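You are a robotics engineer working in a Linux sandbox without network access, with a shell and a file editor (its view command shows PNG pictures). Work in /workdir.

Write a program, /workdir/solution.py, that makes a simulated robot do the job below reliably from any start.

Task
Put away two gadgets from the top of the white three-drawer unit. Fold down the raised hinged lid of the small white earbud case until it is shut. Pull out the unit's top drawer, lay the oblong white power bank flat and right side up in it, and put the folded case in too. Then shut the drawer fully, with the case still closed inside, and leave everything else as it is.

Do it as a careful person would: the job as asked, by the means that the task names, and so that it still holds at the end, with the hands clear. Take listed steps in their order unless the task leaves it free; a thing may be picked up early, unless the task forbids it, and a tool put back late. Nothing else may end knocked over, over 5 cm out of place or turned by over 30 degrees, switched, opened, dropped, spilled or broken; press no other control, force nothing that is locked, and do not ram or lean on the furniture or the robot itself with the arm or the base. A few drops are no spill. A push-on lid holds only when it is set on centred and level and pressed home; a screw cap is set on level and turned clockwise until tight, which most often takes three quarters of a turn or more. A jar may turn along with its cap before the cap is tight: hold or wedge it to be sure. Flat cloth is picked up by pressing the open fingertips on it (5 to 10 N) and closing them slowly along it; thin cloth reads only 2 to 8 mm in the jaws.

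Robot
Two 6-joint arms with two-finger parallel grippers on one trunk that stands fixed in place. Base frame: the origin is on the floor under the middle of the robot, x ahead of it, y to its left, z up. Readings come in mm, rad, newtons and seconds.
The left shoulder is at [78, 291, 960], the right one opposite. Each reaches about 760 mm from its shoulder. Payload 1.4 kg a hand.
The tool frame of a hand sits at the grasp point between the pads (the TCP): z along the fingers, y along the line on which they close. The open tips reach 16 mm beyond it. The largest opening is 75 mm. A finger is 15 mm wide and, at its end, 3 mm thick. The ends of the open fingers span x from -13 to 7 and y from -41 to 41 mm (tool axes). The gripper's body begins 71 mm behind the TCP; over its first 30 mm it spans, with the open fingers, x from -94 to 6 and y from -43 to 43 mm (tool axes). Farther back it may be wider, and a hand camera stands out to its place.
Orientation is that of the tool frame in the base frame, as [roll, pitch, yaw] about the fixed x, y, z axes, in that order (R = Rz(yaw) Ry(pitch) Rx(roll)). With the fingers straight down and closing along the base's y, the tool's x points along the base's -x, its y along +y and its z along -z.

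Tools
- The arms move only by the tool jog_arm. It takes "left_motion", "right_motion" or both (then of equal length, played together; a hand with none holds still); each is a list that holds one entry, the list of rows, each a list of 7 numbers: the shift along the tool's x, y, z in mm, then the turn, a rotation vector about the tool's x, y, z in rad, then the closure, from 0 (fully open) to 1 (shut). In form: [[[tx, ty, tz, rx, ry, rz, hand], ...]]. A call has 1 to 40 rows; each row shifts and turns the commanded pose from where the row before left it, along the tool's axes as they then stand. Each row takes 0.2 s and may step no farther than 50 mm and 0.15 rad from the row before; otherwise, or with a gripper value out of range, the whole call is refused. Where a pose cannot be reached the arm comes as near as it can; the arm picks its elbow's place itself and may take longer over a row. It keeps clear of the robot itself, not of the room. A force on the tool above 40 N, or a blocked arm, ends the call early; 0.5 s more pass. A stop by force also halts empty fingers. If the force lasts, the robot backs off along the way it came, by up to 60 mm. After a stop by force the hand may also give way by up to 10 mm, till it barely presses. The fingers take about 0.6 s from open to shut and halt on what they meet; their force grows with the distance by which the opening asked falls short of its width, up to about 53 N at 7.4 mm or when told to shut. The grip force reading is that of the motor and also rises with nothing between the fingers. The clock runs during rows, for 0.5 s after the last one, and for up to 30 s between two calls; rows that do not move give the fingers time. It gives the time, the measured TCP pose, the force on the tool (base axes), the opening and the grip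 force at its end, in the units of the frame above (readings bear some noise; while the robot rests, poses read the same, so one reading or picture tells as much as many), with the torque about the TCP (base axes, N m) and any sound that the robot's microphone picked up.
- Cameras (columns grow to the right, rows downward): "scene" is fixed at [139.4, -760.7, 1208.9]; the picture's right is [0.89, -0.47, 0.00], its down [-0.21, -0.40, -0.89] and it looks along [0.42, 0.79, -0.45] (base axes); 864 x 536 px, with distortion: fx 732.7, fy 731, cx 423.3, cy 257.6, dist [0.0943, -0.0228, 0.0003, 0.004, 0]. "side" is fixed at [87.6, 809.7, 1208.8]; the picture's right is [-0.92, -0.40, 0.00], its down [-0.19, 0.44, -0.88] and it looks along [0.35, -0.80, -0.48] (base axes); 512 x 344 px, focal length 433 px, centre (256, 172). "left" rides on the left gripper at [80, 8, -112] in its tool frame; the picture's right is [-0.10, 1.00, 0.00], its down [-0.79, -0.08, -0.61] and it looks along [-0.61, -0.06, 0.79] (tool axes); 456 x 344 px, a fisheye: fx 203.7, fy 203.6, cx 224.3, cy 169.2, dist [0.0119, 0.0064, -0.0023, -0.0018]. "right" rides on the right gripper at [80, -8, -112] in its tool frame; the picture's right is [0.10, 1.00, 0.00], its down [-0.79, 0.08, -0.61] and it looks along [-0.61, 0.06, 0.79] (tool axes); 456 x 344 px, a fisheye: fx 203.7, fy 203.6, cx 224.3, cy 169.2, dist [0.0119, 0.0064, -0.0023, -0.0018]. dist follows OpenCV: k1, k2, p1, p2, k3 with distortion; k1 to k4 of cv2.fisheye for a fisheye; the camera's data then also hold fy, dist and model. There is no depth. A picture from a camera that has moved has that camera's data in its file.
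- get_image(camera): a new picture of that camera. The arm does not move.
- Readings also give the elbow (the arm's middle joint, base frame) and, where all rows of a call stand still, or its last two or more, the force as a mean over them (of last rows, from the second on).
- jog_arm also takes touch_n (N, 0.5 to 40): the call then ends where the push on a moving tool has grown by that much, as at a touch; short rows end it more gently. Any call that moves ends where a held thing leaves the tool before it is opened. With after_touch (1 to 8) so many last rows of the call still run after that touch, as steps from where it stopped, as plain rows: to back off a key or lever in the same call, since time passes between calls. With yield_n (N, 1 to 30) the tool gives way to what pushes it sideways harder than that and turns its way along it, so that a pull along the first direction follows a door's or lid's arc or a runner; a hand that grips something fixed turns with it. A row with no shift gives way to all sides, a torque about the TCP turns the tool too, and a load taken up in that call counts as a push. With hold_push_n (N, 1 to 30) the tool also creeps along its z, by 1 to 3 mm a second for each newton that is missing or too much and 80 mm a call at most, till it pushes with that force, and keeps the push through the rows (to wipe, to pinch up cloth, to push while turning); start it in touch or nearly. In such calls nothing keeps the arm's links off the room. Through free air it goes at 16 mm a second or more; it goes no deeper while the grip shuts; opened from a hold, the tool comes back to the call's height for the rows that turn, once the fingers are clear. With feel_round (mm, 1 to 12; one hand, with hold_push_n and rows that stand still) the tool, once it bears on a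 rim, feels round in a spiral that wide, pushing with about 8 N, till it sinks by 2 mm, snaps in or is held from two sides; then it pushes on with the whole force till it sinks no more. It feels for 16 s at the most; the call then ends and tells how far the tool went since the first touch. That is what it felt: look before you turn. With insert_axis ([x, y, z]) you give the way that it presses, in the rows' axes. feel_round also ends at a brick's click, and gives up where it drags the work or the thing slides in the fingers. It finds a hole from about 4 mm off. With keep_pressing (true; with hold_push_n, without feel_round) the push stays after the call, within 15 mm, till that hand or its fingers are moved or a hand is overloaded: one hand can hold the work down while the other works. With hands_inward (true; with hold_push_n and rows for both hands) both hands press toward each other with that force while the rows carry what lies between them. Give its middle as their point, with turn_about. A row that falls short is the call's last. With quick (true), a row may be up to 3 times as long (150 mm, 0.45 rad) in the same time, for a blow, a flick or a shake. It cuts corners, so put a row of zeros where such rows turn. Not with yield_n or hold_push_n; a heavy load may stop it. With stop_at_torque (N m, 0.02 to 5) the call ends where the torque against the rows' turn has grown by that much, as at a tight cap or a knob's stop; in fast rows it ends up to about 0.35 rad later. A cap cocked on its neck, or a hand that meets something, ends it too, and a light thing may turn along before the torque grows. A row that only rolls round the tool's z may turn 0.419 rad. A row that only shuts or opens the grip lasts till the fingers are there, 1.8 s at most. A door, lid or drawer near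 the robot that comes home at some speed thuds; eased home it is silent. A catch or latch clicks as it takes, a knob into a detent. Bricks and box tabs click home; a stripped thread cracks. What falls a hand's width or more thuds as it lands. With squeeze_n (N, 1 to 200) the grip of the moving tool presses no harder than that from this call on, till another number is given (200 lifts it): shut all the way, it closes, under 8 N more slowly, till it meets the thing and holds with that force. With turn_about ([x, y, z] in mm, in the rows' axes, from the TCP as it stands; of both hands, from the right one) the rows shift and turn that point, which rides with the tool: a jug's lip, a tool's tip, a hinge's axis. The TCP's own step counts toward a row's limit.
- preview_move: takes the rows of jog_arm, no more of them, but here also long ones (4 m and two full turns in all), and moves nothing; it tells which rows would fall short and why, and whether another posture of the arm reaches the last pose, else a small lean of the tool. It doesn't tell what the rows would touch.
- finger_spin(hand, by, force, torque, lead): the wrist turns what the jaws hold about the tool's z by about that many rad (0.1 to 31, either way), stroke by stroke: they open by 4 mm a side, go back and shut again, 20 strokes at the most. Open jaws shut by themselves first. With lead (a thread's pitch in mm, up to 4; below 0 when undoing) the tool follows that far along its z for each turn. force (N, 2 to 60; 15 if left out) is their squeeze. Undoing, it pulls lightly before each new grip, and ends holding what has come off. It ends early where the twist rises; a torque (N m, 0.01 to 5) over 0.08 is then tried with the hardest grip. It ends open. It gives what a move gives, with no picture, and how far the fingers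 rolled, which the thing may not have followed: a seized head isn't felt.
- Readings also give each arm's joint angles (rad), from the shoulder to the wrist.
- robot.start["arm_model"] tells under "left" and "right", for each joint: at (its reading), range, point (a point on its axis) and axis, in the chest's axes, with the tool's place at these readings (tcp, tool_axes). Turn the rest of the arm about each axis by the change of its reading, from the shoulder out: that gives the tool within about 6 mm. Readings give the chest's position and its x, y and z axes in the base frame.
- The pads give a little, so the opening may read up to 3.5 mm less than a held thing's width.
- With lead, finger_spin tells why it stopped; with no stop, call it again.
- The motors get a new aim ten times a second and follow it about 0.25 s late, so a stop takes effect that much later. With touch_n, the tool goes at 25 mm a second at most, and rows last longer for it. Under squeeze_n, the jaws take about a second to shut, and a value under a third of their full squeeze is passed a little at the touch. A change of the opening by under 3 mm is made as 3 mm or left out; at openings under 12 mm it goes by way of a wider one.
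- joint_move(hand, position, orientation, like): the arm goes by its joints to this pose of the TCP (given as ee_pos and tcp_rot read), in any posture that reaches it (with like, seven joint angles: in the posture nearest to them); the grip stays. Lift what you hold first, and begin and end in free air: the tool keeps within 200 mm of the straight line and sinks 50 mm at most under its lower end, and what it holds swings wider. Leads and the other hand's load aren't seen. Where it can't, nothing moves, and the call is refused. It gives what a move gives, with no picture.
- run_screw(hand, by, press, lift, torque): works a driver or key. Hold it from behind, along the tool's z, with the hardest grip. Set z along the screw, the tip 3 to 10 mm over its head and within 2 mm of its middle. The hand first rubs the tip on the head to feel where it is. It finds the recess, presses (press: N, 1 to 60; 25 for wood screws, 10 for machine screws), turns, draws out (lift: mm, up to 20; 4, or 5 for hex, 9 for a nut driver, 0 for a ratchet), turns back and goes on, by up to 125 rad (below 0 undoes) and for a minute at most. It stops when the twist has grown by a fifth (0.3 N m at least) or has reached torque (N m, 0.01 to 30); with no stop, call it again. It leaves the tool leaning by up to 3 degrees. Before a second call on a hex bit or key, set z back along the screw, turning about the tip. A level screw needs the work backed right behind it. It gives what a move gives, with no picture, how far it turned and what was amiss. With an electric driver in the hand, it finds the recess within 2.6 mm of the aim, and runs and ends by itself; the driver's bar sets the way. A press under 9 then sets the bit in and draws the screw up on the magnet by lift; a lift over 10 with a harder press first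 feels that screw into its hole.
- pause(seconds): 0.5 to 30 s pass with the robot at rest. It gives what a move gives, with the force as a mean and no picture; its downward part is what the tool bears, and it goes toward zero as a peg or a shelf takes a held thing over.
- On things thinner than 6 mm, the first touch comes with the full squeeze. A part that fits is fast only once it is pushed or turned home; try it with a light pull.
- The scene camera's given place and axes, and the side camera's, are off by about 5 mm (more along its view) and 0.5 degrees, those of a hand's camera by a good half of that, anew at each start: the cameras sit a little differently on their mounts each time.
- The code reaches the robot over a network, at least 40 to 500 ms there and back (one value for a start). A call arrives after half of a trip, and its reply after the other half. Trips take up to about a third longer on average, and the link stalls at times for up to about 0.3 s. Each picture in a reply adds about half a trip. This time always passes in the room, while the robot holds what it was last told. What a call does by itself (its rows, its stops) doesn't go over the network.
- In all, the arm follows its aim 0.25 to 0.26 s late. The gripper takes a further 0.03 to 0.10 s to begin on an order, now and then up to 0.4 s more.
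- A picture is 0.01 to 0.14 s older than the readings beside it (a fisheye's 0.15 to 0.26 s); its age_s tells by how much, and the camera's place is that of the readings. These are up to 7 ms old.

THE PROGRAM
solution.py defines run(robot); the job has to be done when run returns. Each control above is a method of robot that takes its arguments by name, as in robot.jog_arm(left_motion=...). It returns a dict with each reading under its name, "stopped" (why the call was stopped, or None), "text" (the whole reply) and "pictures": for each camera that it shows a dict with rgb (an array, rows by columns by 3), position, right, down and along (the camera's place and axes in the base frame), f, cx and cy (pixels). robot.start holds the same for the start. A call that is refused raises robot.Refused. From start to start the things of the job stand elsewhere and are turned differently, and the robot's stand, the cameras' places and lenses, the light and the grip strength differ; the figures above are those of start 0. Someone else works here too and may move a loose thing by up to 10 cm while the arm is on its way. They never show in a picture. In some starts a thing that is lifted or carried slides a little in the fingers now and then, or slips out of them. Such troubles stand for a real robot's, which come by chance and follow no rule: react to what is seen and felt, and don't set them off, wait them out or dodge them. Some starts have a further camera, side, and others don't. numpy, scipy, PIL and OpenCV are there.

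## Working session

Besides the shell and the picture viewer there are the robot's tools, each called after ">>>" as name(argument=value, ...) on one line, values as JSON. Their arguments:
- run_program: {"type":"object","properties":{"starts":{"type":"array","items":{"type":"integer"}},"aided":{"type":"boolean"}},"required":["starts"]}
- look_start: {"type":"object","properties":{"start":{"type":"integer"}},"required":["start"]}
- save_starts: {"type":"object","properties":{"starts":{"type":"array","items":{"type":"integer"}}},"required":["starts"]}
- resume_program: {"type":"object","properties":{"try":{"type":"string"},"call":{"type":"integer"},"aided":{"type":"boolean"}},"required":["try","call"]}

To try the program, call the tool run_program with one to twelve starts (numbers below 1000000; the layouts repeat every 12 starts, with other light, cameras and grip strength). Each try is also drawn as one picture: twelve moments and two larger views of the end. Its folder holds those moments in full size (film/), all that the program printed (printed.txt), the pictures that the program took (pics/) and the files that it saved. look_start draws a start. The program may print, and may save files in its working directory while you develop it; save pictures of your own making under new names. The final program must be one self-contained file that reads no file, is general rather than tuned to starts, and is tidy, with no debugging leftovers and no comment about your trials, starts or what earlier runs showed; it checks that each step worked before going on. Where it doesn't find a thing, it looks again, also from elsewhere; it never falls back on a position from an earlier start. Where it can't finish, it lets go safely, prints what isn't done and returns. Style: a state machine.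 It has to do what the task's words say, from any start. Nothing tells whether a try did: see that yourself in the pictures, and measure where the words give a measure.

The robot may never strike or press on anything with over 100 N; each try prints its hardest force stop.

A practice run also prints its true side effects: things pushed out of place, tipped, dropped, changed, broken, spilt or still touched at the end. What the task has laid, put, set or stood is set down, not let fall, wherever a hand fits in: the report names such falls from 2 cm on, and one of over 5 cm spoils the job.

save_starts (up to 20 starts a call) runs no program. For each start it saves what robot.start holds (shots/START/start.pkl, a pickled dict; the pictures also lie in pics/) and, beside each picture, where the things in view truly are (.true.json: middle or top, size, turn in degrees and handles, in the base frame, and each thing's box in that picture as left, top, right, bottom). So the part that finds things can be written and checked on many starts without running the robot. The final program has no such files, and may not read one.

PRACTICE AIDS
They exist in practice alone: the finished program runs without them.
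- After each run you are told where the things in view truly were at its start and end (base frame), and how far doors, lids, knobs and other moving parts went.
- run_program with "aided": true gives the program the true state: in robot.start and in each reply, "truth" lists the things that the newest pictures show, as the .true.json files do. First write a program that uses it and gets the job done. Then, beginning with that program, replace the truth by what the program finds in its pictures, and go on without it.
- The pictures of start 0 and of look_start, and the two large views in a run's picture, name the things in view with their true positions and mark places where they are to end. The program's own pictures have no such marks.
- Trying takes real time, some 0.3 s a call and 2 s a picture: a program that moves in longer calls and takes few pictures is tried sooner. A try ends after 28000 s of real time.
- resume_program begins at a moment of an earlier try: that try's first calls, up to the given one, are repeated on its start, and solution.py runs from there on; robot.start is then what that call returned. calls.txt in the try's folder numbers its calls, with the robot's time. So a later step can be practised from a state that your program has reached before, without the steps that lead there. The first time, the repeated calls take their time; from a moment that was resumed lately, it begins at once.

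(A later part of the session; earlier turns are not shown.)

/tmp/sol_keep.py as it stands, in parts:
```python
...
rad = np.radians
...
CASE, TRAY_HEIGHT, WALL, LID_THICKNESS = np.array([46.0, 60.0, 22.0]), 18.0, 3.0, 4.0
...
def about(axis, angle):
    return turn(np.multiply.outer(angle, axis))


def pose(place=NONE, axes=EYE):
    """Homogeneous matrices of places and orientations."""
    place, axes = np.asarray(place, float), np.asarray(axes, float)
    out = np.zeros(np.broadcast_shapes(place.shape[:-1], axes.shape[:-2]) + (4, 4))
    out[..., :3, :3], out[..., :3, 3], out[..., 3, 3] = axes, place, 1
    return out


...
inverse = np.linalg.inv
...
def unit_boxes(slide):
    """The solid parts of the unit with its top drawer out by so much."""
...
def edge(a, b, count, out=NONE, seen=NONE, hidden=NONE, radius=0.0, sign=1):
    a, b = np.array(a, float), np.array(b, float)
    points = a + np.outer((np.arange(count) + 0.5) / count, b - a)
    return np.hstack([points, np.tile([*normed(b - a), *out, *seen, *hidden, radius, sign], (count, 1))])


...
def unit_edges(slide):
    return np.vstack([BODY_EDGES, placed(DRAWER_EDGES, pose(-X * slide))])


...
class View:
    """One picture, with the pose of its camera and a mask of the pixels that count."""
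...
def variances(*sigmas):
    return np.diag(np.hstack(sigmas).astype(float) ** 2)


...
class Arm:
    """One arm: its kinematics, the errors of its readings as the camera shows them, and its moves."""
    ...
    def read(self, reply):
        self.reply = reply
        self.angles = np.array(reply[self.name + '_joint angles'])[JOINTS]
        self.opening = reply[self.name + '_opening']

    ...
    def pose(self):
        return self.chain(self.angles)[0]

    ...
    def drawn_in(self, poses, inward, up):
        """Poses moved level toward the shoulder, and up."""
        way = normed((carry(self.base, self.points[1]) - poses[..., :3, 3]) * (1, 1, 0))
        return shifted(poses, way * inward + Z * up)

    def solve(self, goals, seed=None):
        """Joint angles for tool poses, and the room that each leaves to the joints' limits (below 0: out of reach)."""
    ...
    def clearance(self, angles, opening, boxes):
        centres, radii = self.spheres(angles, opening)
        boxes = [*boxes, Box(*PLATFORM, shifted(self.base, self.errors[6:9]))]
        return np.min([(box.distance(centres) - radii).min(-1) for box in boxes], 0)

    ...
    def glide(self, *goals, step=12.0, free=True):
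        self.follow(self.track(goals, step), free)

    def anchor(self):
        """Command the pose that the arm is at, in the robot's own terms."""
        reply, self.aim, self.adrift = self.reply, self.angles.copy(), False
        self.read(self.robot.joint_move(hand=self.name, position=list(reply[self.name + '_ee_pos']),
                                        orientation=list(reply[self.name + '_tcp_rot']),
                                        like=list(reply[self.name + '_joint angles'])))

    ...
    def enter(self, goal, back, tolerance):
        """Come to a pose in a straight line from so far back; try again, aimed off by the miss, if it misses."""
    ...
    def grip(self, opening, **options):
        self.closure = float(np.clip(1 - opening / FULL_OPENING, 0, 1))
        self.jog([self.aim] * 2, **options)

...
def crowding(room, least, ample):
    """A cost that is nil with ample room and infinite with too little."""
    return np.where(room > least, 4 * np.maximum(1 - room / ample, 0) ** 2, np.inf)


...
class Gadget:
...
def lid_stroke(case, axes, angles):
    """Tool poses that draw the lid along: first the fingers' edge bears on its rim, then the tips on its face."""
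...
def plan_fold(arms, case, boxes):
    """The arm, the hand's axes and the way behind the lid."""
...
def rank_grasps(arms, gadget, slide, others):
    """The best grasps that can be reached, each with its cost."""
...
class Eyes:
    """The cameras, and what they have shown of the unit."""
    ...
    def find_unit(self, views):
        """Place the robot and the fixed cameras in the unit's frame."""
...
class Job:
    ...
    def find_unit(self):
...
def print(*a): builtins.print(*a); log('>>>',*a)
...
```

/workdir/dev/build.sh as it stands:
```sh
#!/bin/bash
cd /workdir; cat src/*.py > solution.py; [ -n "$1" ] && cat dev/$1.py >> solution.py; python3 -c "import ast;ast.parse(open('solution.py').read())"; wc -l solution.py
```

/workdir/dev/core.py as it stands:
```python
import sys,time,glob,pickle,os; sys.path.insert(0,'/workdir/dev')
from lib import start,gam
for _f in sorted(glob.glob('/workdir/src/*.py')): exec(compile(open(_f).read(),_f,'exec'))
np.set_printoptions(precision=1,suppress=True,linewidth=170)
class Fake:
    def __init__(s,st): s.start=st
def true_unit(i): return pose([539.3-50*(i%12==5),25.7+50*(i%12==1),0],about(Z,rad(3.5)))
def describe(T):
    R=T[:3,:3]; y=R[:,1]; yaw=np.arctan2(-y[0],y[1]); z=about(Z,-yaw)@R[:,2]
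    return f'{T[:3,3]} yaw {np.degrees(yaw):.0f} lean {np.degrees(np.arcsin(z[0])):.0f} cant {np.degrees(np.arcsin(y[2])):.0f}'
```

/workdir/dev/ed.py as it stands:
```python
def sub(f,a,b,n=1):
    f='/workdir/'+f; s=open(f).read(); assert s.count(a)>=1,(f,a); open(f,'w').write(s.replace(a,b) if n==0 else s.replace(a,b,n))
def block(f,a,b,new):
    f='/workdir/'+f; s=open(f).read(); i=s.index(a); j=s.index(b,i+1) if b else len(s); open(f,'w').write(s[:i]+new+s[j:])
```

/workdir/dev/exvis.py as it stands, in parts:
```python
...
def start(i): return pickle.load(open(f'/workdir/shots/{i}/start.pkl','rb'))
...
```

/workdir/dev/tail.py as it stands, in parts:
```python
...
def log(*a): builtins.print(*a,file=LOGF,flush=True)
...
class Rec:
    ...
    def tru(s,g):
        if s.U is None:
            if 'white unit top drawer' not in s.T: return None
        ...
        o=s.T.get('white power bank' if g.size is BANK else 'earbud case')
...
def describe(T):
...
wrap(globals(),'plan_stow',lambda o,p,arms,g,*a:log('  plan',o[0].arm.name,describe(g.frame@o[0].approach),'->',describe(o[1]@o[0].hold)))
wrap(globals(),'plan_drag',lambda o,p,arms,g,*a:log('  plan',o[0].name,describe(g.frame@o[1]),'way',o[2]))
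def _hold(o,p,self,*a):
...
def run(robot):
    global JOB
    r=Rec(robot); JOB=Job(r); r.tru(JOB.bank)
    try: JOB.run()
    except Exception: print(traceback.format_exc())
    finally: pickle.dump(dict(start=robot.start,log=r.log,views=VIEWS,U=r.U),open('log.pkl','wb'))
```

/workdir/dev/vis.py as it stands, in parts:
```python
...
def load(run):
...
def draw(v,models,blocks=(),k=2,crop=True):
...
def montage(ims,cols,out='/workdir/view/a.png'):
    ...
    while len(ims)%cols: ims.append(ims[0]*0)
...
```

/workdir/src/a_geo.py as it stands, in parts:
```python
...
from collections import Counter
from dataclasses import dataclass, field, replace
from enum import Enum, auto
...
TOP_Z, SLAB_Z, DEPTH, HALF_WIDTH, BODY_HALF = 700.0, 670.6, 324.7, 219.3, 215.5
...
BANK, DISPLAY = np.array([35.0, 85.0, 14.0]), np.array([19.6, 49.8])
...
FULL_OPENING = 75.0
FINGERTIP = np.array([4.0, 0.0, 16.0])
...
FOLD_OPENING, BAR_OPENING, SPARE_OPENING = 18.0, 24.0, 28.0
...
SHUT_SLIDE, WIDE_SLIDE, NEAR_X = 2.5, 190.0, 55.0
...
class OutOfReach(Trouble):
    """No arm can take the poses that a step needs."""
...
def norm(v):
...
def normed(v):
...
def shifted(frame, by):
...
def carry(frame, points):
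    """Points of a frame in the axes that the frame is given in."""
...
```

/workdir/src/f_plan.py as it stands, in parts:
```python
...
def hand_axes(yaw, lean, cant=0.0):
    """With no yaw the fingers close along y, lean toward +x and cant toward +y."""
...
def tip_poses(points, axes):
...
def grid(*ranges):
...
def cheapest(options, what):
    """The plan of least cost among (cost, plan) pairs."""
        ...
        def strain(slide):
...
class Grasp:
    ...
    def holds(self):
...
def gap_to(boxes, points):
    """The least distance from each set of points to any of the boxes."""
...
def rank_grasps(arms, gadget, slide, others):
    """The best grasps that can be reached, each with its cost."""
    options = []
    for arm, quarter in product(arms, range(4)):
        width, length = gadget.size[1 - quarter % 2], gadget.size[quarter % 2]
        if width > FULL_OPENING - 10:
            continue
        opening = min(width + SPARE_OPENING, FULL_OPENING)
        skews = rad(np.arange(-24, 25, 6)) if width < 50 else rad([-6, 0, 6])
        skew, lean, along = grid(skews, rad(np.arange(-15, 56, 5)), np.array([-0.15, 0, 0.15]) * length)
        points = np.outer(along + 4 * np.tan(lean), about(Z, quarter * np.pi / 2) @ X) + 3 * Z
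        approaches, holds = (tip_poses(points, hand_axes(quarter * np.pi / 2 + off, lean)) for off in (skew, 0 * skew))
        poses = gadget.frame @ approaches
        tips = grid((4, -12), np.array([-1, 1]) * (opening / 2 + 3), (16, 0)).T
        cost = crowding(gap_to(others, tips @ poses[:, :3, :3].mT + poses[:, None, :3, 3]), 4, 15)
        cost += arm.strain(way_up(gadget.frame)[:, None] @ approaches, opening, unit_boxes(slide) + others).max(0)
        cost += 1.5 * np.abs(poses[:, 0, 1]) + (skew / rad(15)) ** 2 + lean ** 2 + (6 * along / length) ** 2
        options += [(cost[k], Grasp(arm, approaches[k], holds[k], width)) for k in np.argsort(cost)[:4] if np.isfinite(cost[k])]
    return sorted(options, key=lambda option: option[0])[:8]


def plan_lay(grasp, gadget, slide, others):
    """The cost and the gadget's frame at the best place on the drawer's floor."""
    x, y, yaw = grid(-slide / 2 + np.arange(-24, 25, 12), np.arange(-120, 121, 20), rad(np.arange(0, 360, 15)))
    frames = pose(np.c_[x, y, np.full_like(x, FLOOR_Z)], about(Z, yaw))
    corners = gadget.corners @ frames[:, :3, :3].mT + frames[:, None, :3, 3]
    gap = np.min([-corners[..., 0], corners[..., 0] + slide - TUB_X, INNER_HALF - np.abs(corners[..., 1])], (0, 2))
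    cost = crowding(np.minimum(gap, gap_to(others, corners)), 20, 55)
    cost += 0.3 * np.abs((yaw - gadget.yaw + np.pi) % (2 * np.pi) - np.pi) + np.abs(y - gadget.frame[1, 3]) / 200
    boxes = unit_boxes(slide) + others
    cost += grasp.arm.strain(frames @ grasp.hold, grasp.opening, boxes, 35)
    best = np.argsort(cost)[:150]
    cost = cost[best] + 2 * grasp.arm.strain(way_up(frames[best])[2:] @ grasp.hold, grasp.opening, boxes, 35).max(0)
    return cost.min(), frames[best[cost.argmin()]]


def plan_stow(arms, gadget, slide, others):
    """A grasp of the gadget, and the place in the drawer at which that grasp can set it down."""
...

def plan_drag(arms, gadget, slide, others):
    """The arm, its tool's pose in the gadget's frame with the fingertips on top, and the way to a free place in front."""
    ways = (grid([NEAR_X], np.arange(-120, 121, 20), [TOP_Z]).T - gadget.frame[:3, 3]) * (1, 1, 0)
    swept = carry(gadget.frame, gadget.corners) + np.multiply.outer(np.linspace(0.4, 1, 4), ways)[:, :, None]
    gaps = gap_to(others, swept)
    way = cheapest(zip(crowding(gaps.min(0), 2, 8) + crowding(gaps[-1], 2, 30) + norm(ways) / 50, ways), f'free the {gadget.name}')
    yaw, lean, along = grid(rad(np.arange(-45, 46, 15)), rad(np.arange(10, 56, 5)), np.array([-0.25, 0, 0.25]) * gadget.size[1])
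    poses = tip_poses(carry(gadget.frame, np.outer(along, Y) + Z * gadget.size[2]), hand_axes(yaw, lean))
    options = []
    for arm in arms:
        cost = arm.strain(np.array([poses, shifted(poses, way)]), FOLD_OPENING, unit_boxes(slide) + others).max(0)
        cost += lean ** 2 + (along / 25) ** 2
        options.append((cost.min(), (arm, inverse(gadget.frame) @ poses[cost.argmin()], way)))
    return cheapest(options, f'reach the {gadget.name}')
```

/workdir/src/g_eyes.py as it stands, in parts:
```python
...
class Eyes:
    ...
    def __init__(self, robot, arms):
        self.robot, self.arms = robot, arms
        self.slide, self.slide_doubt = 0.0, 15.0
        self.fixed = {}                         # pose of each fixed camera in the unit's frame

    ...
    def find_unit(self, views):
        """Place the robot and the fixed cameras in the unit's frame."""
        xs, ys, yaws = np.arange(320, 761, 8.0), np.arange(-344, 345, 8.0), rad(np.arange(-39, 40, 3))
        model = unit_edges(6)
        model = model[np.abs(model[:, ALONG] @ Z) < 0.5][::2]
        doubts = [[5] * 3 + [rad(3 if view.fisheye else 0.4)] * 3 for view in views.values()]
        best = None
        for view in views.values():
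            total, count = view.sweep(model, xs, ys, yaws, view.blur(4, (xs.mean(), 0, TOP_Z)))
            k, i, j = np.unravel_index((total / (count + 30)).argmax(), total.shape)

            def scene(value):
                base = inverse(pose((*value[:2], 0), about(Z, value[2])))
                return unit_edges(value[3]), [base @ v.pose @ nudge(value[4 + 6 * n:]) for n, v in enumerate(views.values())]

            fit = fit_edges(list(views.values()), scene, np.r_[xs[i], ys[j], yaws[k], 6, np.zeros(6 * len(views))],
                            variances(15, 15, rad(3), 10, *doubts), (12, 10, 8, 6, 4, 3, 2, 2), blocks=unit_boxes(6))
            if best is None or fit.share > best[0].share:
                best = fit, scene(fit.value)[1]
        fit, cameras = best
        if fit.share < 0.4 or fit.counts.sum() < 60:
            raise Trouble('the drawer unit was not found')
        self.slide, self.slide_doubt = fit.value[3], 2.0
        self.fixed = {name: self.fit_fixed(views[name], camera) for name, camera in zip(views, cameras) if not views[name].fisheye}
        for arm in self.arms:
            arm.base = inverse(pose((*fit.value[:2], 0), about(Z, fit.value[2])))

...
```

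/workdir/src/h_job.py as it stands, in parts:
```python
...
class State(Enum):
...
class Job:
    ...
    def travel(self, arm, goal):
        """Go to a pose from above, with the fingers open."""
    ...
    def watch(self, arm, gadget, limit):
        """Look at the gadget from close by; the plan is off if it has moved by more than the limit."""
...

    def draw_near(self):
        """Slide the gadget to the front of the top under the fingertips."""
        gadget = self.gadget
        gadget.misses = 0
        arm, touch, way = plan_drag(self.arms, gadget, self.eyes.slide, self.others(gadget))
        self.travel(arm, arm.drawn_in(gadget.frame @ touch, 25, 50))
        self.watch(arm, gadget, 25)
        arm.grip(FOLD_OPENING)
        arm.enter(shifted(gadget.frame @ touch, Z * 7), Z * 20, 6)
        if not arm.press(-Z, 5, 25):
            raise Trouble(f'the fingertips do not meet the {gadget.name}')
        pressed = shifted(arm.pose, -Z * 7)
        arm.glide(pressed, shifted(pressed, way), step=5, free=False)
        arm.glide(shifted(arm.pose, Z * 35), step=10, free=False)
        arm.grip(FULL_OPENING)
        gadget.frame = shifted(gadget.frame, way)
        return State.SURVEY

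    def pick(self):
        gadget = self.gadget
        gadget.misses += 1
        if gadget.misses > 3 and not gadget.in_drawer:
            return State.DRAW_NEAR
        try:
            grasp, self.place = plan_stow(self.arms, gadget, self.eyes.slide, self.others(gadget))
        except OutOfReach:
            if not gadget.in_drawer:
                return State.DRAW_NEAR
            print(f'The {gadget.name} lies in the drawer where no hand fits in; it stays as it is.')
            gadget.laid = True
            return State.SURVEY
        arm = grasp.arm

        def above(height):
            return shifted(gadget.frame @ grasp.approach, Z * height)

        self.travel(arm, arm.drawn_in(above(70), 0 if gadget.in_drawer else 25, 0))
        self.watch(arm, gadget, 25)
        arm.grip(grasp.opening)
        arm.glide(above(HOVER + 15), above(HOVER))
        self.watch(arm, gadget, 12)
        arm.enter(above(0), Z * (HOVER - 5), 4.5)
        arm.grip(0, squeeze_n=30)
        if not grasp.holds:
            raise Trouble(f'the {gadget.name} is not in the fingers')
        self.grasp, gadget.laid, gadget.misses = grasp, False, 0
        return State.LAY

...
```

```bash
cd /workdir; cp /tmp/sol_keep.py solution.py; cat > dev/t_reach2.py <<'E'
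exec(open('/workdir/dev/core.py').read())
for i in (0,1):
    r=Fake(start(i)); arms=[Arm(r,n) for n in('left','right')]; U=true_unit(i)
    for a in arms: a.base=inverse(U)
    xs=np.arange(30,150,20); print('layout',i,'fold | grasp',xs)
    for y in range(30,-180,-30):
        o=[];p=[]
        for x in xs:
            c=Gadget('case',CASE,(0,),pose((x,y,700),about(Z,rad(-4))),rad(100))
            try: a,ax=plan_fold(arms,c,unit_boxes(12)); o.append(a.name[0]+f'{a.solve(lid_stroke(c,ax,[c.lid]))[1][0]:.2f}')
            except Trouble: o.append('  -  ')
            c.lid=0; G=rank_grasps(arms,c,210,[]); p.append(''.join(sorted({g.arm.name[0] for _,g in G})).ljust(2,'-'))
        print(f'{y:5d}',*o,' | ',*p)
E
python3 dev/t_reach2.py
```

```text
layout 0 fold | grasp [ 30  50  70  90 110 130]
   30 l0.50 l0.51 l0.50 l0.48 l0.40 l0.19  |  lr lr lr lr l- l-
    0 l0.50 l0.50 l0.49 l0.32 l0.25   -    |  lr lr lr lr lr l-
  -30 r0.34 l0.47 l0.31 l0.27   -     -    |  lr lr lr lr lr lr
  -60 r0.49 r0.48 r0.45 r0.40 r0.19   -    |  lr lr lr lr lr r-
  -90 r0.46 r0.45 r0.43 r0.40 r0.31   -    |  lr lr lr lr r- r-
 -120 r0.39 r0.39 r0.38 r0.36 r0.32   -    |  lr lr r- r- r- r-
 -150 r0.48 r0.48 r0.47 r0.45 r0.42 r0.27  |  r- r- r- r- r- r-
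layout 1 fold | grasp [ 30  50  70  90 110 130]
   30 l0.53 l0.53 l0.53 l0.36 l0.50 l0.31  |  lr lr l- l- l- l-
    0 l0.39 l0.40 l0.41 l0.40 l0.37 l0.25  |  lr lr lr l- l- l-
  -30 l0.42 l0.43 l0.42 l0.40 l0.32   -    |  lr lr lr lr l- l-
  -60 l0.42 l0.42 l0.41 l0.36   -     -    |  lr lr lr lr lr l-
  -90 r0.37 r0.35 r0.32 r0.27   -     -    |  lr lr lr lr lr lr
 -120 r0.51 r0.49 r0.47 r0.40   -     -    |  lr lr lr lr lr r-
 -150 r0.46 r0.46 r0.44 r0.41 r0.31   -    |  lr lr lr r- r- r-
```

```bash
cd /workdir; python3 - <<'E'
exec(open('dev/ed.py').read())
block('src/f_plan.py',"def plan_drag(",None,'''def way_to_front(arms, gadget, slide, others):
    """A short, free way over the top to a place in front from which the gadget can be stowed."""
    ways = (grid([NEAR_X], np.arange(-120, 121, 30), [TOP_Z]).T - gadget.frame[:3, 3]) * (1, 1, 0)
    gaps = gap_to(others, carry(gadget.frame, gadget.corners) + np.multiply.outer(np.linspace(0.4, 1, 4), ways)[:, :, None])
    cost = crowding(gaps.min(0), 2, 8) + crowding(gaps[-1], 2, 30) + crowding(norm(ways), 20, 30) + norm(ways) / 50
    for k in np.argsort(cost)[:np.isfinite(cost).sum()]:
        with suppress(OutOfReach):
            plan_stow(arms, replace(gadget, frame=shifted(gadget.frame, ways[k])), slide, others)
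            return ways[k]
    raise OutOfReach(f'there is no better place for the {gadget.name}')


def plan_drag(arms, gadget, way, boxes):
    """The arm, and its tool's pose in the gadget's frame with the fingertips hooked over the rear edge."""
    rear = -normed(way)
    to_edge = 1 / np.abs(rear @ gadget.frame[:3, :2] / gadget.size[:2] * 2).max()
    yaw, lean, beyond = grid(rad(np.arange(-90, 91, 15)), rad(np.arange(10, 51, 5)), (-4, 3, 10))
    tips = carry(gadget.frame, Z * (gadget.size[2] - 6)) + np.outer(to_edge + beyond, rear)
    poses, options = tip_poses(tips, hand_axes(yaw, lean)), []
    for arm in arms:
        cost = arm.strain(np.array([poses, shifted(poses, way)]), FOLD_OPENING, boxes, 18).max(0)
        cost += lean ** 2 - beyond / 4 - 2 * np.cos(yaw - np.arctan2(rear[1], rear[0]))
        options.append((cost.min(), (arm, inverse(gadget.frame) @ poses[cost.argmin()])))
    return cheapest(options, f'reach behind the {gadget.name}')
''')
sub('src/a_geo.py',"from dataclasses","from contextlib import suppress\nfrom dataclasses")
block('src/h_job.py',"    def draw_near(self):","    def pick(self):",'''    def draw_near(self):
        """Slide a gadget that cannot be stowed from where it lies to the front of the top."""
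        gadget, slide, others = self.gadget, self.eyes.slide, self.others(self.gadget)
        gadget.misses = 0
        way = way_to_front(self.arms, gadget, slide, others)
        arm, hook = plan_drag(self.arms, gadget, way, unit_boxes(slide) + others)
        self.travel(arm, arm.drawn_in(gadget.frame @ hook, 45, 55))
        self.watch(arm, gadget, 25)
        arm.grip(FOLD_OPENING)
        hook = gadget.frame @ hook
        arm.enter(shifted(hook, Z * 12), Z * 20, 7)
        arm.glide(*shifted(hook, np.array([-Z * 20, way - Z * 20, way + Z * 10])), step=5, free=False)
        arm.glide(shifted(arm.pose, Z * 35), step=10, free=False)
        arm.grip(FULL_OPENING)
        gadget.frame = shifted(gadget.frame, way)
        return State.SURVEY

''')
sub('src/f_plan.py',"""        options += [(cost[k], Grasp(arm, approaches[k], holds[k], width)) for k in np.argsort(cost)[:4] if np.isfinite(cost[k])]
    return sorted(options, key=lambda option: option[0])[:8]
""","""        ranks = np.argsort(cost)[:np.isfinite(cost).sum()]
        best_of_each_lean = ranks[np.sort(np.unique(lean[ranks], return_index=True)[1])]
        options += [(cost[k], Grasp(arm, approaches[k], holds[k], width)) for k in best_of_each_lean[:3]]
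    return sorted(options, key=lambda option: option[0])[:9]
""")
sub('src/f_plan.py',"""    boxes = unit_boxes(slide) + others
    cost += grasp.arm.strain(frames @ grasp.hold""","""    if all(box.frame[2, 3] > SLAB_Z for box in others):     # leave the middle, which both arms reach, to the other gadget
        cost += 8 * np.maximum(1 - np.abs(y - 10) / 130, 0)
    boxes = unit_boxes(slide) + others
    cost += grasp.arm.strain(frames @ grasp.hold""")
sub('dev/tail.py',"lambda o,p,arms,g,*a:log('  plan',o[0].name,describe(g.frame@o[1]),'way',o[2])","lambda o,p,arms,g,way,*a:log('  plan',o[0].name,describe(g.frame@o[1]),'way',way)")
E
cat > dev/t_plan2.py <<'E'
exec(open('/workdir/dev/core.py').read())
i,e=((0,201),(1,205),(5,225),(1,200))[int(sys.argv[1])]
r=Fake(start(i)); arms=[Arm(r,n) for n in('left','right')]; U=true_unit(i); U0=true_unit(0)
for a in arms: a.base=inverse(U)
at=lambda x,y,w=-4:pose((x,y,700),about(Z,rad(w)))
bank=Gadget("bank",BANK,(0,),at(64,50)); case=Gadget("case",CASE,(0,),at(45,-69),0)
def stow(g,o):
    t=time.time(); s=f'{g.name} {g.frame[:2,3]}'
    try: k,F=plan_stow(arms,g,e,o)
    except OutOfReach:
        try:
            w=way_to_front(arms,g,e,o); a,T=plan_drag(arms,g,w,unit_boxes(e)+o); q,room=a.solve((g.frame@T)[None])
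            print(s,'DRAG',a.name,describe(g.frame@T),'tip',carry(T,FINGERTIP),'way',w[:2],room.round(2)*100,a.clearance(q,18,unit_boxes(e)),round(time.time()-t,1))
        except OutOfReach as x: print(s,'FAIL',x)
        return
    q,room=k.arm.solve(np.array([shifted(F,Z*h)@k.hold for h in range(0,290,10)]))
    print(s,k.arm.name,describe(g.frame@k.approach)[-24:],'r',k.arm.solve((g.frame@k.approach)[None])[1][0].round(2),'->',F[:2,3],describe(F@k.hold)[-24:-7],'r',room[0].round(2),'c',k.arm.clearance(q,k.opening,unit_boxes(e)).min().round(),round(time.time()-t,1))
    return replace(g,frame=F)
B=stow(bank,[case.box])
for x,y in ((45,-69),(64,-164),(30,-160),(100,-30),(110,10),(50,25),(90,-110)): stow(replace(case,frame=at(x,y)),[B.box])
for x,y in ((119,68),(137,110),(164,50),(150,0),(120,-20),(64,140),(64,10),(100,-30),(100,50),(25,100)): stow(replace(bank,frame=at(x,y,-8)),[case.box])
E
python3 dev/t_plan2.py 0 > /tmp/a.txt & python3 dev/t_plan2.py 1 > /tmp/b.txt; wait; cat /tmp/a.txt /tmp/b.txt
```

```text
bank [64. 50.] left ] yaw -82 lean 45 cant 0 r 0.28 -> [ -88.5 -100. ] ] yaw -75 lean 45 r 0.22 c 18.0 1.0
case [ 45. -69.] right 8] yaw -4 lean 40 cant 0 r 0.58 -> [-88.5  20. ] 8] yaw 75 lean 40 r 0.3 c 21.0 3.0
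case [  64. -164.] right 8] yaw -4 lean 40 cant 0 r 0.73 -> [-88.5  20. ] 8] yaw 75 lean 40 r 0.3 c 21.0 2.2
case [  30. -160.] right 9] yaw -4 lean 30 cant 0 r 0.68 -> [-100.5   20. ] 9] yaw 75 lean 30 r 0.3 c 21.0 3.1
case [100. -30.] right .1] yaw 2 lean 45 cant 0 r 0.17 -> [-88.5  20. ] 1] yaw 75 lean 45 r 0.3 c 18.0 2.0
case [110.  10.] left 1] yaw -4 lean 45 cant 0 r 0.24 -> [-88.5   0. ] ] yaw -75 lean 45 r 0.36 c 18.0 1.5
case [50. 25.] left 9] yaw -4 lean 30 cant 0 r 0.32 -> [-100.5    0. ] ] yaw -75 lean 30 r 0.41 c 21.0 2.8
case [  90. -110.] right 8] yaw -4 lean 40 cant 0 r 0.36 -> [-88.5  20. ] 8] yaw 75 lean 40 r 0.3 c 21.0 2.3
bank [119.  68.] DRAG left [138.7  73.7 722.1] yaw -15 lean 45 cant 0 tip [27.2  7.3  8. ] way [-64.  -8.] [32.] [23.1] 2.6
bank [137. 110.] DRAG left [156.1 108.9 722.1] yaw -15 lean 45 cant 0 tip [27.5  0.5  8. ] way [-82.  10.] [26.] [23.1] 2.6
bank [164.  50.] FAIL no arm can reach behind the bank
bank [150.   0.] FAIL no arm can reach behind the bank
bank [120. -20.] DRAG right [132.  -48.8 721.3] yaw 15 lean 50 cant 0 tip [ 24.8 -23.1   8. ] way [-65.  80.] [6.] [10.6] 2.5
bank [ 64. 140.] left ] yaw -86 lean 40 cant 0 r 0.23 -> [ -88.5 -100. ] ] yaw -75 lean 40 r 0.21 c 30.0 2.0
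bank [64. 10.] left ] yaw -80 lean 45 cant 0 r 0.21 -> [ -88.5 -100. ] ] yaw -75 lean 45 r 0.22 c 18.0 1.6
bank [100. -30.] DRAG right [108.6 -66.5 721.3] yaw -0 lean 50 cant 0 tip [ 23.2 -33.6   8. ] way [-45.  90.] [33.] [28.6] 2.2
bank [100.  50.] left ] yaw -74 lean 45 cant 0 r 0.04 -> [ -88.5 -100. ] ] yaw -75 lean 45 r 0.22 c 18.0 0.5
bank [ 25. 100.] left ] yaw -98 lean 35 cant 0 r 0.29 -> [-100.5 -100. ] ] yaw -75 lean 35 r 0.17 c 26.0 2.3
bank [64. 50.] left ] yaw -82 lean 40 cant 0 r 0.25 -> [ -90.5 -120. ] ] yaw -75 lean 40 r 0.28 c 29.0 1.9
case [ 45. -69.] left 8] yaw -4 lean 40 cant 0 r 0.44 -> [-90.5   0. ] ] yaw -75 lean 40 r 0.42 c 20.0 4.1
case [  64. -164.] right 8] yaw -4 lean 40 cant 0 r 0.57 -> [-90.5   0. ] 8] yaw 75 lean 40 r 0.24 c 24.0 3.5
case [  30. -160.] right 4] yaw -4 lean 35 cant 0 r 0.67 -> [-102.5    0. ] 4] yaw 75 lean 35 r 0.25 c 22.0 3.8
case [100. -30.] left 1] yaw -4 lean 45 cant 0 r 0.37 -> [-90.5 -20. ] ] yaw -75 lean 45 r 0.38 c 18.0 2.1
case [110.  10.] left 8] yaw -4 lean 40 cant 0 r 0.3 -> [-90.5   0. ] ] yaw -75 lean 40 r 0.42 c 20.0 1.9
case [50. 25.] left 9] yaw -4 lean 30 cant 0 r 0.53 -> [-102.5    0. ] ] yaw -75 lean 30 r 0.45 c 23.0 3.9
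case [  90. -110.] right 1] yaw -4 lean 45 cant 0 r 0.27 -> [-102.5    0. ] 1] yaw 75 lean 45 r 0.27 c 18.0 3.2
bank [119.  68.] DRAG left [138.4  71.5 722.1] yaw -0 lean 45 cant 0 tip [27.2  7.3  8. ] way [-64.  -8.] [40.] [23.8] 3.1
bank [137. 110.] DRAG left [155.8 106.7 722.1] yaw -0 lean 45 cant 0 tip [27.5  0.5  8. ] way [-82.  10.] [34.] [23.1] 3.2
bank [164.  50.] DRAG left [175.1  50.6 721.3] yaw -15 lean 50 cant 0 tip [20.5  1.   8. ] way [-109.   10.] [16.] [9.4] 3.3
bank [150.   0.] DRAG left [153.8  -1.6 721.3] yaw -15 lean 50 cant 0 tip [13.6 -2.3  8. ] way [-95.  30.] [17.] [9.4] 3.0
bank [120. -20.] DRAG left [133.  -41.5 721.3] yaw -30 lean 50 cant 0 tip [ 24.8 -23.1   8. ] way [-65.  80.] [22.] [9.4] 3.0
bank [ 64. 140.] left ] yaw -86 lean 40 cant 0 r 0.19 -> [ -90.5 -120. ] ] yaw -75 lean 40 r 0.28 c 29.0 2.2
bank [64. 10.] left ] yaw -80 lean 40 cant 0 r 0.21 -> [ -90.5 -120. ] ] yaw -75 lean 40 r 0.28 c 29.0 1.6
bank [100. -30.] DRAG left [108.9 -64.  721.3] yaw -15 lean 50 cant 0 tip [ 23.2 -33.6   8. ] way [-45.  90.] [30.] [22.9] 3.0
bank [100.  50.] left ] yaw -74 lean 45 cant 0 r 0.13 -> [ -90.5 -120. ] ] yaw -75 lean 45 r 0.28 c 18.0 0.8
bank [ 25. 100.] left ] yaw -98 lean 30 cant 0 r 0.33 -> [-102.5 -100. ] ] yaw -75 lean 30 r 0.32 c 29.0 2.6
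```

```bash
cd /workdir; python3 - <<'E'
exec(open('dev/ed.py').read())
block('src/f_plan.py',"def way_to_front(",None,'''def way_to_front(arms, gadget, slide, others):
    """A short, free way over the top to a place in front from which the gadget can be stowed."""
    places = grid(NEAR_X + np.array([0, 20, 40]), np.arange(-120, 121, 20), [TOP_Z]).T
    ways = (places - gadget.frame[:3, 3]) * (1, 1, 0)
    gaps = gap_to(others, carry(gadget.frame, gadget.corners) + np.multiply.outer(np.linspace(0.4, 1, 4), ways)[:, :, None])
    askew = np.abs(normed(ways) @ gadget.frame[:3, :2]).min(1)
    cost = crowding(gaps.min(0), 2, 8) + crowding(gaps[-1], 2, 20) + crowding(norm(ways), 20, 30)
    cost += norm(ways) / 50 + places[:, 0] / 20 + 8 * askew ** 2
    for k in np.argsort(cost)[:min(np.isfinite(cost).sum(), 12)]:
        with suppress(OutOfReach):
            plan_stow(arms, replace(gadget, frame=shifted(gadget.frame, ways[k])), slide, others)
            return ways[k]
    raise OutOfReach(f'there is no better place for the {gadget.name}')


def plan_drag(arms, gadget, way, boxes):
    """The arm, and its tool's pose in the gadget's frame with the fingertips hooked over the rear edge."""
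    across = np.abs(way @ gadget.frame[:3, :2]).argmax()
    rear, side = -np.sign(way @ gadget.frame[:3, across]) * gadget.frame[:3, across], gadget.frame[:3, 1 - across]
    yaw, lean, beyond, aside = grid(rad(np.arange(-90, 91, 15)), rad(np.arange(10, 51, 5)), (-10, -4, 3, 10), (-0.3, 0, 0.3))
    tips = np.outer(gadget.size[across] / 2 + beyond, rear) + np.outer(aside * gadget.size[1 - across], side)
    poses, options = tip_poses(tips + carry(gadget.frame, Z * (gadget.size[2] - 6)), hand_axes(yaw, lean)), []
    for arm in arms:
        cost = arm.strain(np.array([poses, shifted(poses, way)]), FOLD_OPENING, boxes, 18).max(0)
        cost += lean ** 2 - beyond / 3 + 6 * np.abs(aside) - 2 * np.cos(yaw - np.arctan2(rear[1], rear[0]))
        options.append((cost.min(), (arm, inverse(gadget.frame) @ poses[cost.argmin()])))
    return cheapest(options, f'reach behind the {gadget.name}')
''')
E
sed -i 's/^for x,y in ((45,-69).*$/for x,y in ((140,-30),(145,-60)): stow(replace(case,frame=at(x,y)),[B.box])/; s/,(64,140),(64,10),(100,-30),(100,50),(25,100))/,(100,-30),(134,36),(118,26))/' dev/t_plan2.py
python3 dev/t_plan2.py 0; dev/build.sh tail
```

```text
bank [64. 50.] left ] yaw -82 lean 45 cant 0 r 0.28 -> [ -88.5 -100. ] ] yaw -75 lean 45 r 0.22 c 18.0 1.1
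case [140. -30.] FAIL no arm can reach behind the case
case [145. -60.] FAIL no arm can reach behind the case
bank [119.  68.] DRAG left [138.   66.4 722.1] yaw -15 lean 45 cant 0 tip [27.5 -0.   8. ] way [-64.  12.] [29.] [23.1] 2.5
bank [137. 110.] DRAG left [156.  108.4 722.1] yaw -15 lean 45 cant 0 tip [27.5  0.   8. ] way [-82.  10.] [26.] [23.1] 2.9
bank [164.  50.] DRAG left [171.6  75.9 721.3] yaw -15 lean 50 cant 0 tip [13.5 25.5  8. ] way [-109.   10.] [13.] [9.4] 2.9
bank [150.   0.] DRAG left [152.6  29.1 721.3] yaw -30 lean 50 cant 0 tip [ 7.5 25.5  8. ] way [-95.  20.] [13.] [9.4] 2.9
bank [120. -20.] DRAG left [118.9  36.8 721.3] yaw -30 lean 50 cant 0 tip [ 0.  52.5  8. ] way [ -25. -100.] [51.] [9.8] 2.0
bank [100. -30.] DRAG right [ 98.9  17.1 721.3] yaw 30 lean 50 cant 0 tip [ 0.  52.5  8. ] way [ -5. -90.] [11.] [18.4] 2.7
bank [134.  36.] DRAG left [151.9  34.7 721.3] yaw -15 lean 50 cant 0 tip [27.5 -0.   8. ] way [-79.   4.] [16.] [9.4] 2.9
bank [118.  26.] DRAG left [135.9  24.7 721.3] yaw -15 lean 50 cant 0 tip [27.5 -0.   8. ] way [-63.  14.] [29.] [9.8] 3.0
1437 solution.py
```

```bash
cd /workdir; python3 - <<'E'
exec(open('dev/ed.py').read())
sub('src/f_plan.py',"cost += norm(ways) / 50 + places[:, 0] / 20 + 8 * askew ** 2","cost += places[:, 0] * (75 + np.abs(ways[:, 1])) / 1500 + 8 * askew ** 2      # other things stand at the back")
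sub('src/f_plan.py',"(-10, -4, 3, 10)","(-18, -10, -4, 3, 10)")
E
python3 dev/t_plan2.py 0; dev/build.sh tail
```

```text
bank [64. 50.] left ] yaw -82 lean 45 cant 0 r 0.28 -> [ -88.5 -100. ] ] yaw -75 lean 45 r 0.22 c 18.0 1.2
case [140. -30.] DRAG left [137.9  -7.5 729.3] yaw -30 lean 50 cant 0 tip [ 5. 18. 16.] way [-85.  10.] [11.] [17.4] 4.3
case [145. -60.] DRAG right [139.4 -80.8 729.3] yaw 15 lean 50 cant 0 tip [  5. -18.  16.] way [-90.   0.] [14.] [17.4] 4.4
bank [119.  68.] DRAG left [138.   66.4 722.1] yaw -15 lean 45 cant 0 tip [27.5 -0.   8. ] way [-64.  12.] [29.] [23.1] 2.8
bank [137. 110.] DRAG left [156.  108.4 722.1] yaw -15 lean 45 cant 0 tip [27.5  0.   8. ] way [-82.  10.] [26.] [23.1] 2.9
bank [164.  50.] DRAG left [171.6  75.9 721.3] yaw -15 lean 50 cant 0 tip [13.5 25.5  8. ] way [-109.   10.] [13.] [9.4] 2.7
bank [150.   0.] DRAG left [152.6  29.1 721.3] yaw -30 lean 50 cant 0 tip [ 7.5 25.5  8. ] way [-95.  20.] [13.] [9.4] 2.8
bank [120. -20.] DRAG left [142.4   6.3 721.3] yaw -30 lean 50 cant 0 tip [27.5 25.5  8. ] way [-65.  60.] [13.] [9.4] 2.6
bank [100. -30.] DRAG left [ 85.8 -75.1 721.3] yaw -45 lean 50 cant 0 tip [  0.  -52.5   8. ] way [-45. 110.] [21.] [12.1] 2.9
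bank [134.  36.] DRAG left [151.9  34.7 721.3] yaw -15 lean 50 cant 0 tip [27.5 -0.   8. ] way [-79.   4.] [16.] [9.4] 2.6
bank [118.  26.] DRAG left [135.9  24.7 721.3] yaw -15 lean 50 cant 0 tip [27.5 -0.   8. ] way [-63.  14.] [29.] [9.8] 2.5
1437 solution.py
```

>>> run_program(starts=[13,15,20], aided=true)

```text
start 13: the program ran to its end; ended at 279 s after 145 calls; force stops 0; side effects: none; picture: runs/013_start13/film.png
truly, at the start (base frame, mm): earbud case lid middle [619.0, 10.0, 741.0], turned to 100.0 degrees (shut 0.0, open 100.0); white unit top drawer middle [625.0, 81.0, 531.0], slid to 12.0 (shut 0.0, open 240.0); white power bank middle [600.0, 130.0, 707.0], turned -90.0 degrees; white unit top drawer top [688.0, 85.0, 464.0], turned -87.0 degrees; earbud case middle [590.0, 10.0, 709.0], turned -90.0 degrees; microphone cable middle [362.0, -218.0, 1264.0]; microphone arm lower link middle [671.0, -161.0, 990.0], turned to -0.0 degrees (shut -10.0, open 25.0); microphone arm swivel middle [665.0, -159.0, 788.0], turned to 0.0 degrees (shut -50.0, open 35.0)
truly, at the end (base frame, mm): earbud case lid middle [651.0, 84.0, 485.0], turned to -0.0 degrees (shut 0.0, open 100.0); white unit top drawer middle [637.0, 82.0, 531.0], slid to 0.1 (shut 0.0, open 240.0); white power bank middle [671.0, -14.0, 471.0], turned -73.0 degrees; white unit top drawer top [700.0, 86.0, 464.0], turned -87.0 degrees; earbud case middle [651.0, 84.0, 473.0], turned -162.0 degrees; microphone cable middle [362.0, -218.0, 1264.0]; microphone arm lower link middle [671.0, -161.0, 990.0], turned to -0.0 degrees (shut -10.0, open 25.0); microphone arm swivel middle [665.0, -159.0, 788.0], turned to 0.0 degrees (shut -50.0, open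 35.0)
truly, parts that move: earbud case lid turns from 0 (shut) to 100 (open) degrees: 100 at the start, -0 to 100 on the way, -0 at the end; white unit top drawer slides from 0 (shut) to 240 (open) mm: 12 at the start, -0 to 215.1 on the way, 0.1 at the end; microphone arm lower link turns from -10 (shut) to 25 (open) degrees: -0 at the start, -0 to -0 on the way, -0 at the end; microphone arm swivel turns from -50 (shut) to 35 (open) degrees: 0 at the start, 0 to 0 on the way, 0 at the end; audio interface monitor knob turns from 0 (shut) to 270 (open) degrees: 180 at the start, 180 to 180 on the way, 180 at the end; audio interface gain knob turns from 0 (shut) to 270 (open) degrees: 0 at the start, 0 to 0 on the way, 0 at the end; white unit middle drawer slides from 0 (shut) to 240 (open) mm: 0 at the start, 0 to 0 on the way, 0 at the end; white unit bottom drawer slides from 0 (shut) to 240 (open) mm: 0 at the start, 0 to 0 on the way, 0 at the end

start 15: the program ran to its end; ended at 328 s after 154 calls; force stops 0; side effects: none; picture: runs/013_start15/film.png
truly, at the start (base frame, mm): earbud case lid middle [619.0, -40.0, 741.0], turned to 100.0 degrees (shut 0.0, open 100.0); white unit top drawer middle [625.0, 31.0, 531.0], slid to 12.0 (shut 0.0, open 240.0); white power bank middle [600.0, 80.0, 707.0], turned -90.0 degrees; white unit top drawer top [688.0, 35.0, 464.0], turned -87.0 degrees; earbud case middle [590.0, -40.0, 709.0], turned -90.0 degrees; microphone cable middle [362.0, -268.0, 1264.0]; microphone arm lower link middle [671.0, -211.0, 990.0], turned to -0.0 degrees (shut -10.0, open 25.0); microphone arm swivel middle [665.0, -209.0, 788.0], turned to 0.0 degrees (shut -50.0, open 35.0); headset cable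 middle [768.0, 83.0, 705.0]
truly, at the end (base frame, mm): earbud case lid middle [660.0, 52.0, 485.0], turned to -0.0 degrees (shut 0.0, open 100.0); white unit top drawer middle [637.0, 32.0, 531.0], slid to -0.0 (shut 0.0, open 240.0); white unit top drawer top [700.0, 36.0, 464.0], turned -87.0 degrees; earbud case middle [660.0, 52.0, 473.0], turned -10.0 degrees; microphone cable middle [362.0, -268.0, 1264.0]; microphone arm lower link middle [671.0, -211.0, 990.0], turned to -0.0 degrees (shut -10.0, open 25.0); microphone arm swivel middle [665.0, -209.0, 788.0], turned to 0.0 degrees (shut -50.0, open 35.0)
truly, parts that move: earbud case lid turns from 0 (shut) to 100 (open) degrees: 100 at the start, -0 to 100 on the way, -0 at the end; white unit top drawer slides from 0 (shut) to 240 (open) mm: 12 at the start, -0 to 212.4 on the way, -0 at the end; microphone arm lower link turns from -10 (shut) to 25 (open) degrees: -0 at the start, -0 to -0 on the way, -0 at the end; microphone arm swivel turns from -50 (shut) to 35 (open) degrees: 0 at the start, 0 to 0 on the way, 0 at the end; audio interface dim key slides from 0 (shut) to 2 (open) mm: -0 at the start, -0 to -0 on the way, -0 at the end; audio interface low cut key slides from 0 (shut) to 2 (open) mm: -0 at the start, -0 to -0 on the way, -0 at the end; audio interface mute key slides from 0 (shut) to 2 (open) mm: -0 at the start, -0 to -0 on the way, -0 at the end; audio interface phantom key slides from 0 (shut) to 2 (open) mm: -0 at the start, -0 to -0 on the way, -0 at the end

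start 20: the program ran to its end; ended at 272 s after 148 calls; force stops 0; side effects: none; picture: runs/013_start20/film.png
truly, at the start (base frame, mm): earbud case lid middle [619.0, -40.0, 741.0], turned to 100.0 degrees (shut 0.0, open 100.0); white unit top drawer middle [625.0, 31.0, 531.0], slid to 12.0 (shut 0.0, open 240.0); white power bank middle [600.0, 80.0, 707.0], turned -90.0 degrees; white unit top drawer top [688.0, 35.0, 464.0], turned -86.0 degrees; earbud case middle [590.0, -40.0, 709.0], turned -90.0 degrees; microphone arm lower link middle [671.0, -210.0, 990.0], turned to -0.0 degrees (shut -10.0, open 25.0); microphone arm swivel middle [665.0, -209.0, 788.0], turned to 0.0 degrees (shut -50.0, open 35.0); microphone cable middle [362.0, -268.0, 1264.0]; white gaming headset middle [735.0, -98.0, 783.0], turned -90.0 degrees; microphone cable to the interface middle [772.0, -243.0, 758.0]
truly, at the end (base frame, mm): earbud case lid middle [674.0, 61.0, 485.0], turned to -0.0 degrees (shut 0.0, open 100.0); white unit top drawer middle [637.0, 32.0, 531.0], slid to -0.0 (shut 0.0, open 240.0); white power bank middle [657.0, -66.0, 471.0], turned -72.0 degrees; white unit top drawer top [700.0, 36.0, 464.0], turned -86.0 degrees; earbud case middle [674.0, 61.0, 473.0], turned -11.0 degrees; microphone cable middle [362.0, -268.0, 1264.0]; microphone arm lower link middle [671.0, -210.0, 990.0], turned to -0.0 degrees (shut -10.0, open 25.0); microphone arm swivel middle [665.0, -209.0, 788.0], turned to 0.0 degrees (shut -50.0, open 35.0)
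truly, parts that move: earbud case lid turns from 0 (shut) to 100 (open) degrees: 100 at the start, -0 to 100 on the way, -0 at the end; white unit top drawer slides from 0 (shut) to 240 (open) mm: 12 at the start, -0 to 214.5 on the way, -0 at the end; microphone arm lower link turns from -10 (shut) to 25 (open) degrees: -0 at the start, -0 to -0 on the way, -0 at the end; microphone arm swivel turns from -50 (shut) to 35 (open) degrees: 0 at the start, 0 to 0 on the way, 0 at the end; audio interface dim key slides from 0 (shut) to 2 (open) mm: -0 at the start, -0 to -0 on the way, -0 at the end; audio interface low cut key slides from 0 (shut) to 2 (open) mm: -0 at the start, -0 to -0 on the way, -0 at the end; audio interface phantom key slides from 0 (shut) to 2 (open) mm: -0 at the start, -0 to -0 on the way, -0 at the end; audio interface monitor knob turns from 0 (shut) to 270 (open) degrees: 180 at the start, 180 to 180 on the way, 180 at the end
```

```bash
cd /workdir; python3 - <<'E'
exec(open('dev/ed.py').read())
sub('src/g_eyes.py',"self.slide, self.slide_doubt = 0.0, 15.0","self.slide, self.slide_doubt = 6.0, 10.0        # how far the top drawer is out")
sub('src/g_eyes.py',"model = unit_edges(6)","model = unit_edges(self.slide)")
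sub('src/g_eyes.py',"""np.r_[xs[i], ys[j], yaws[k], 6, np.zeros(6 * len(views))],
                            variances(15, 15, rad(3), 10, *doubts), (12, 10, 8, 6, 4, 3, 2, 2), blocks=unit_boxes(6))""",
"""np.r_[xs[i], ys[j], yaws[k], self.slide, np.zeros(6 * len(views))],
                            variances(15, 15, rad(3), self.slide_doubt, *doubts), (12, 10, 8, 6, 4, 3, 2, 2),
                            blocks=unit_boxes(self.slide))""")
sub('dev/tail.py',"""    r=Rec(robot); JOB=Job(r); r.tru(JOB.bank)
""","""    r=Rec(robot); resumed=robot.start['t']>1
    if resumed:
        st=dict(robot.start); st['pictures']={}
        for c in ('scene','left','right'): st['pictures'][c]=r.get_image(camera=c)['pictures'][c]
        r.start=st
    JOB=Job(r); r.tru(JOB.bank)
    if resumed:
        JOB.eyes.slide=r.T['white unit top drawer']['now']
        for a in JOB.arms: a.anchor(); log('anchored',a.angles-a.aim)
    if 'inject' in globals(): inject(JOB)
""")
sub('dev/tail.py',"dict(start=robot.start,","dict(start=r.start,")
E
dev/build.sh tail; grep -n "SURVEY\|PICK" runs/009_start13/log.txt | head
```

```text
1447 solution.py
3:SURVEY #1 t=3.0
16:SURVEY #23 t=51.5
28:SURVEY #48 t=100.5
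32:PICK #54 t=108.9
38:>>> PICK: the power bank is not where it was
40:SURVEY #65 t=130.8
45:PICK #70 t=135.4
46:>>> PICK: no arm can take the power bank to the drawer
48:SURVEY #73 t=145.6
52:PICK #77 t=146.8
```

>>> resume_program(try="010_start15", call=73, aided=true)

```text
start 15: the program ran to its end; ended at 270 s after 90 calls; force stops 0; side effects: none; picture: runs/014_start15/film.png
truly, at the start (base frame, mm): earbud case lid middle [619.0, -40.0, 741.0], turned to 100.0 degrees (shut 0.0, open 100.0); white unit top drawer middle [625.0, 31.0, 531.0], slid to 12.0 (shut 0.0, open 240.0); white power bank middle [600.0, 80.0, 707.0], turned -90.0 degrees; white unit top drawer top [688.0, 35.0, 464.0], turned -87.0 degrees; earbud case middle [590.0, -40.0, 709.0], turned -90.0 degrees; microphone cable middle [362.0, -268.0, 1264.0]; microphone arm lower link middle [671.0, -211.0, 990.0], turned to -0.0 degrees (shut -10.0, open 25.0); microphone arm swivel middle [665.0, -209.0, 788.0], turned to 0.0 degrees (shut -50.0, open 35.0); headset cable middle [768.0, 83.0, 705.0]
truly, at the end (base frame, mm): earbud case lid middle [588.0, -40.0, 721.0], turned to -0.0 degrees (shut 0.0, open 100.0); white unit top drawer middle [424.0, 19.0, 531.0], slid to 213.7 (shut 0.0, open 240.0); white power bank middle [671.0, 70.0, 707.0], turned -104.0 degrees; white unit top drawer top [487.0, 23.0, 464.0], turned -87.0 degrees; earbud case middle [588.0, -40.0, 709.0], turned -90.0 degrees; microphone cable middle [362.0, -268.0, 1264.0]; microphone arm lower link middle [671.0, -211.0, 990.0], turned to -0.0 degrees (shut -10.0, open 25.0); microphone arm swivel middle [665.0, -209.0, 788.0], turned to 0.0 degrees (shut -50.0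, open 35.0)
truly, parts that move: earbud case lid turns from 0 (shut) to 100 (open) degrees: 100 at the start, -0 to 100 on the way, -0 at the end; white unit top drawer slides from 0 (shut) to 240 (open) mm: 12 at the start, 12 to 215.3 on the way, 213.7 at the end; microphone arm lower link turns from -10 (shut) to 25 (open) degrees: -0 at the start, -0 to -0 on the way, -0 at the end; microphone arm swivel turns from -50 (shut) to 35 (open) degrees: 0 at the start, 0 to 0 on the way, 0 at the end; audio interface dim key slides from 0 (shut) to 2 (open) mm: -0 at the start, -0 to -0 on the way, -0 at the end; audio interface low cut key slides from 0 (shut) to 2 (open) mm: -0 at the start, -0 to -0 on the way, -0 at the end; audio interface mute key slides from 0 (shut) to 2 (open) mm: -0 at the start, -0 to -0 on the way, -0 at the end; audio interface phantom key slides from 0 (shut) to 2 (open) mm: -0 at the start, -0 to -0 on the way, -0 at the end
SURVEY: the right hand does not see the unit
SURVEY: the right hand does not see the unit
SURVEY: the right hand does not see the unit
SURVEY: the right hand does not see the unit
SURVEY: the right hand does not see the unit
SURVEY: the right hand does not see the unit
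SURVEY: the right hand does not see the unit
SURVEY: the right hand does not see the unit
SURVEY: the right hand does not see the unit
SURVEY: the right hand does not see the unit
SURVEY: the right hand does not see the unit
SURVEY: the right hand does not see the unit
SURVEY: the right hand does not see the unit
SURVEY: the right hand does not see the unit
SURVEY: the right hand does not see the unit
SURVEY: the right hand does not see the unit
SURVEY: the right hand does not see the unit
Not done: folding the lid shut, laying the power bank in the drawer, laying the earbud case in the drawer, shutting the drawer fully.
```

```bash
cd /workdir; head -12 runs/014_start15/log.txt | cut -c1-160; cat > /tmp/t.py <<'E'
exec(open('/workdir/dev/vis.py').read())
D=load('014'); st=D['start']; r=Fake(st); arms=[Arm(r,n) for n in('left','right')]; E=Eyes(r,arms); E.slide=213.7
v=View(st['pictures']['scene']); E.find_unit({'scene':v}); print(inverse(arms[0].base),E.slide); v.pose=E.fixed['scene']
print(st['arm_model']['right']['at'],st['right_joint angles'],st['arm_model']['right']['tcp'],st['right_ee_pos'],st['pictures']['right']['position'])
montage([draw(v,[unit_edges(E.slide)],unit_boxes(E.slide),k=1)],1)
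E
python3 /tmp/t.py
```

```text
anchored [-0.  0.  0.  0.  0.  0.]
anchored [-0.  0.  0.  0.  0.  0.]
FIND_UNIT #5 t=161.9
SURVEY #6 t=165.5
>>> SURVEY: the right hand does not see the unit
RECOVER #9 t=170.1
SURVEY #12 t=174.7
>>> SURVEY: the right hand does not see the unit
RECOVER #14 t=176.1
SURVEY #17 t=180.7
>>> SURVEY: the right hand does not see the unit
RECOVER #19 t=182.1
[[  1.   -0.1   0.  545.2]
 [  0.1   1.    0.   22.3]
 [  0.    0.    1.    0. ]
 [  0.    0.    0.    1. ]] 215.15973332497782
[0.56252, 0.30596, 0.0, 1.55771, 1.27392, 1.56364, 0.55833] [0.084, 0.033, 0.0, 2.012, 1.108, 1.606, 0.014] [313.4, -111.2, -1.8] [286.6, -286.5, 925.4] [ 208.3 -296.  1037.2]
```

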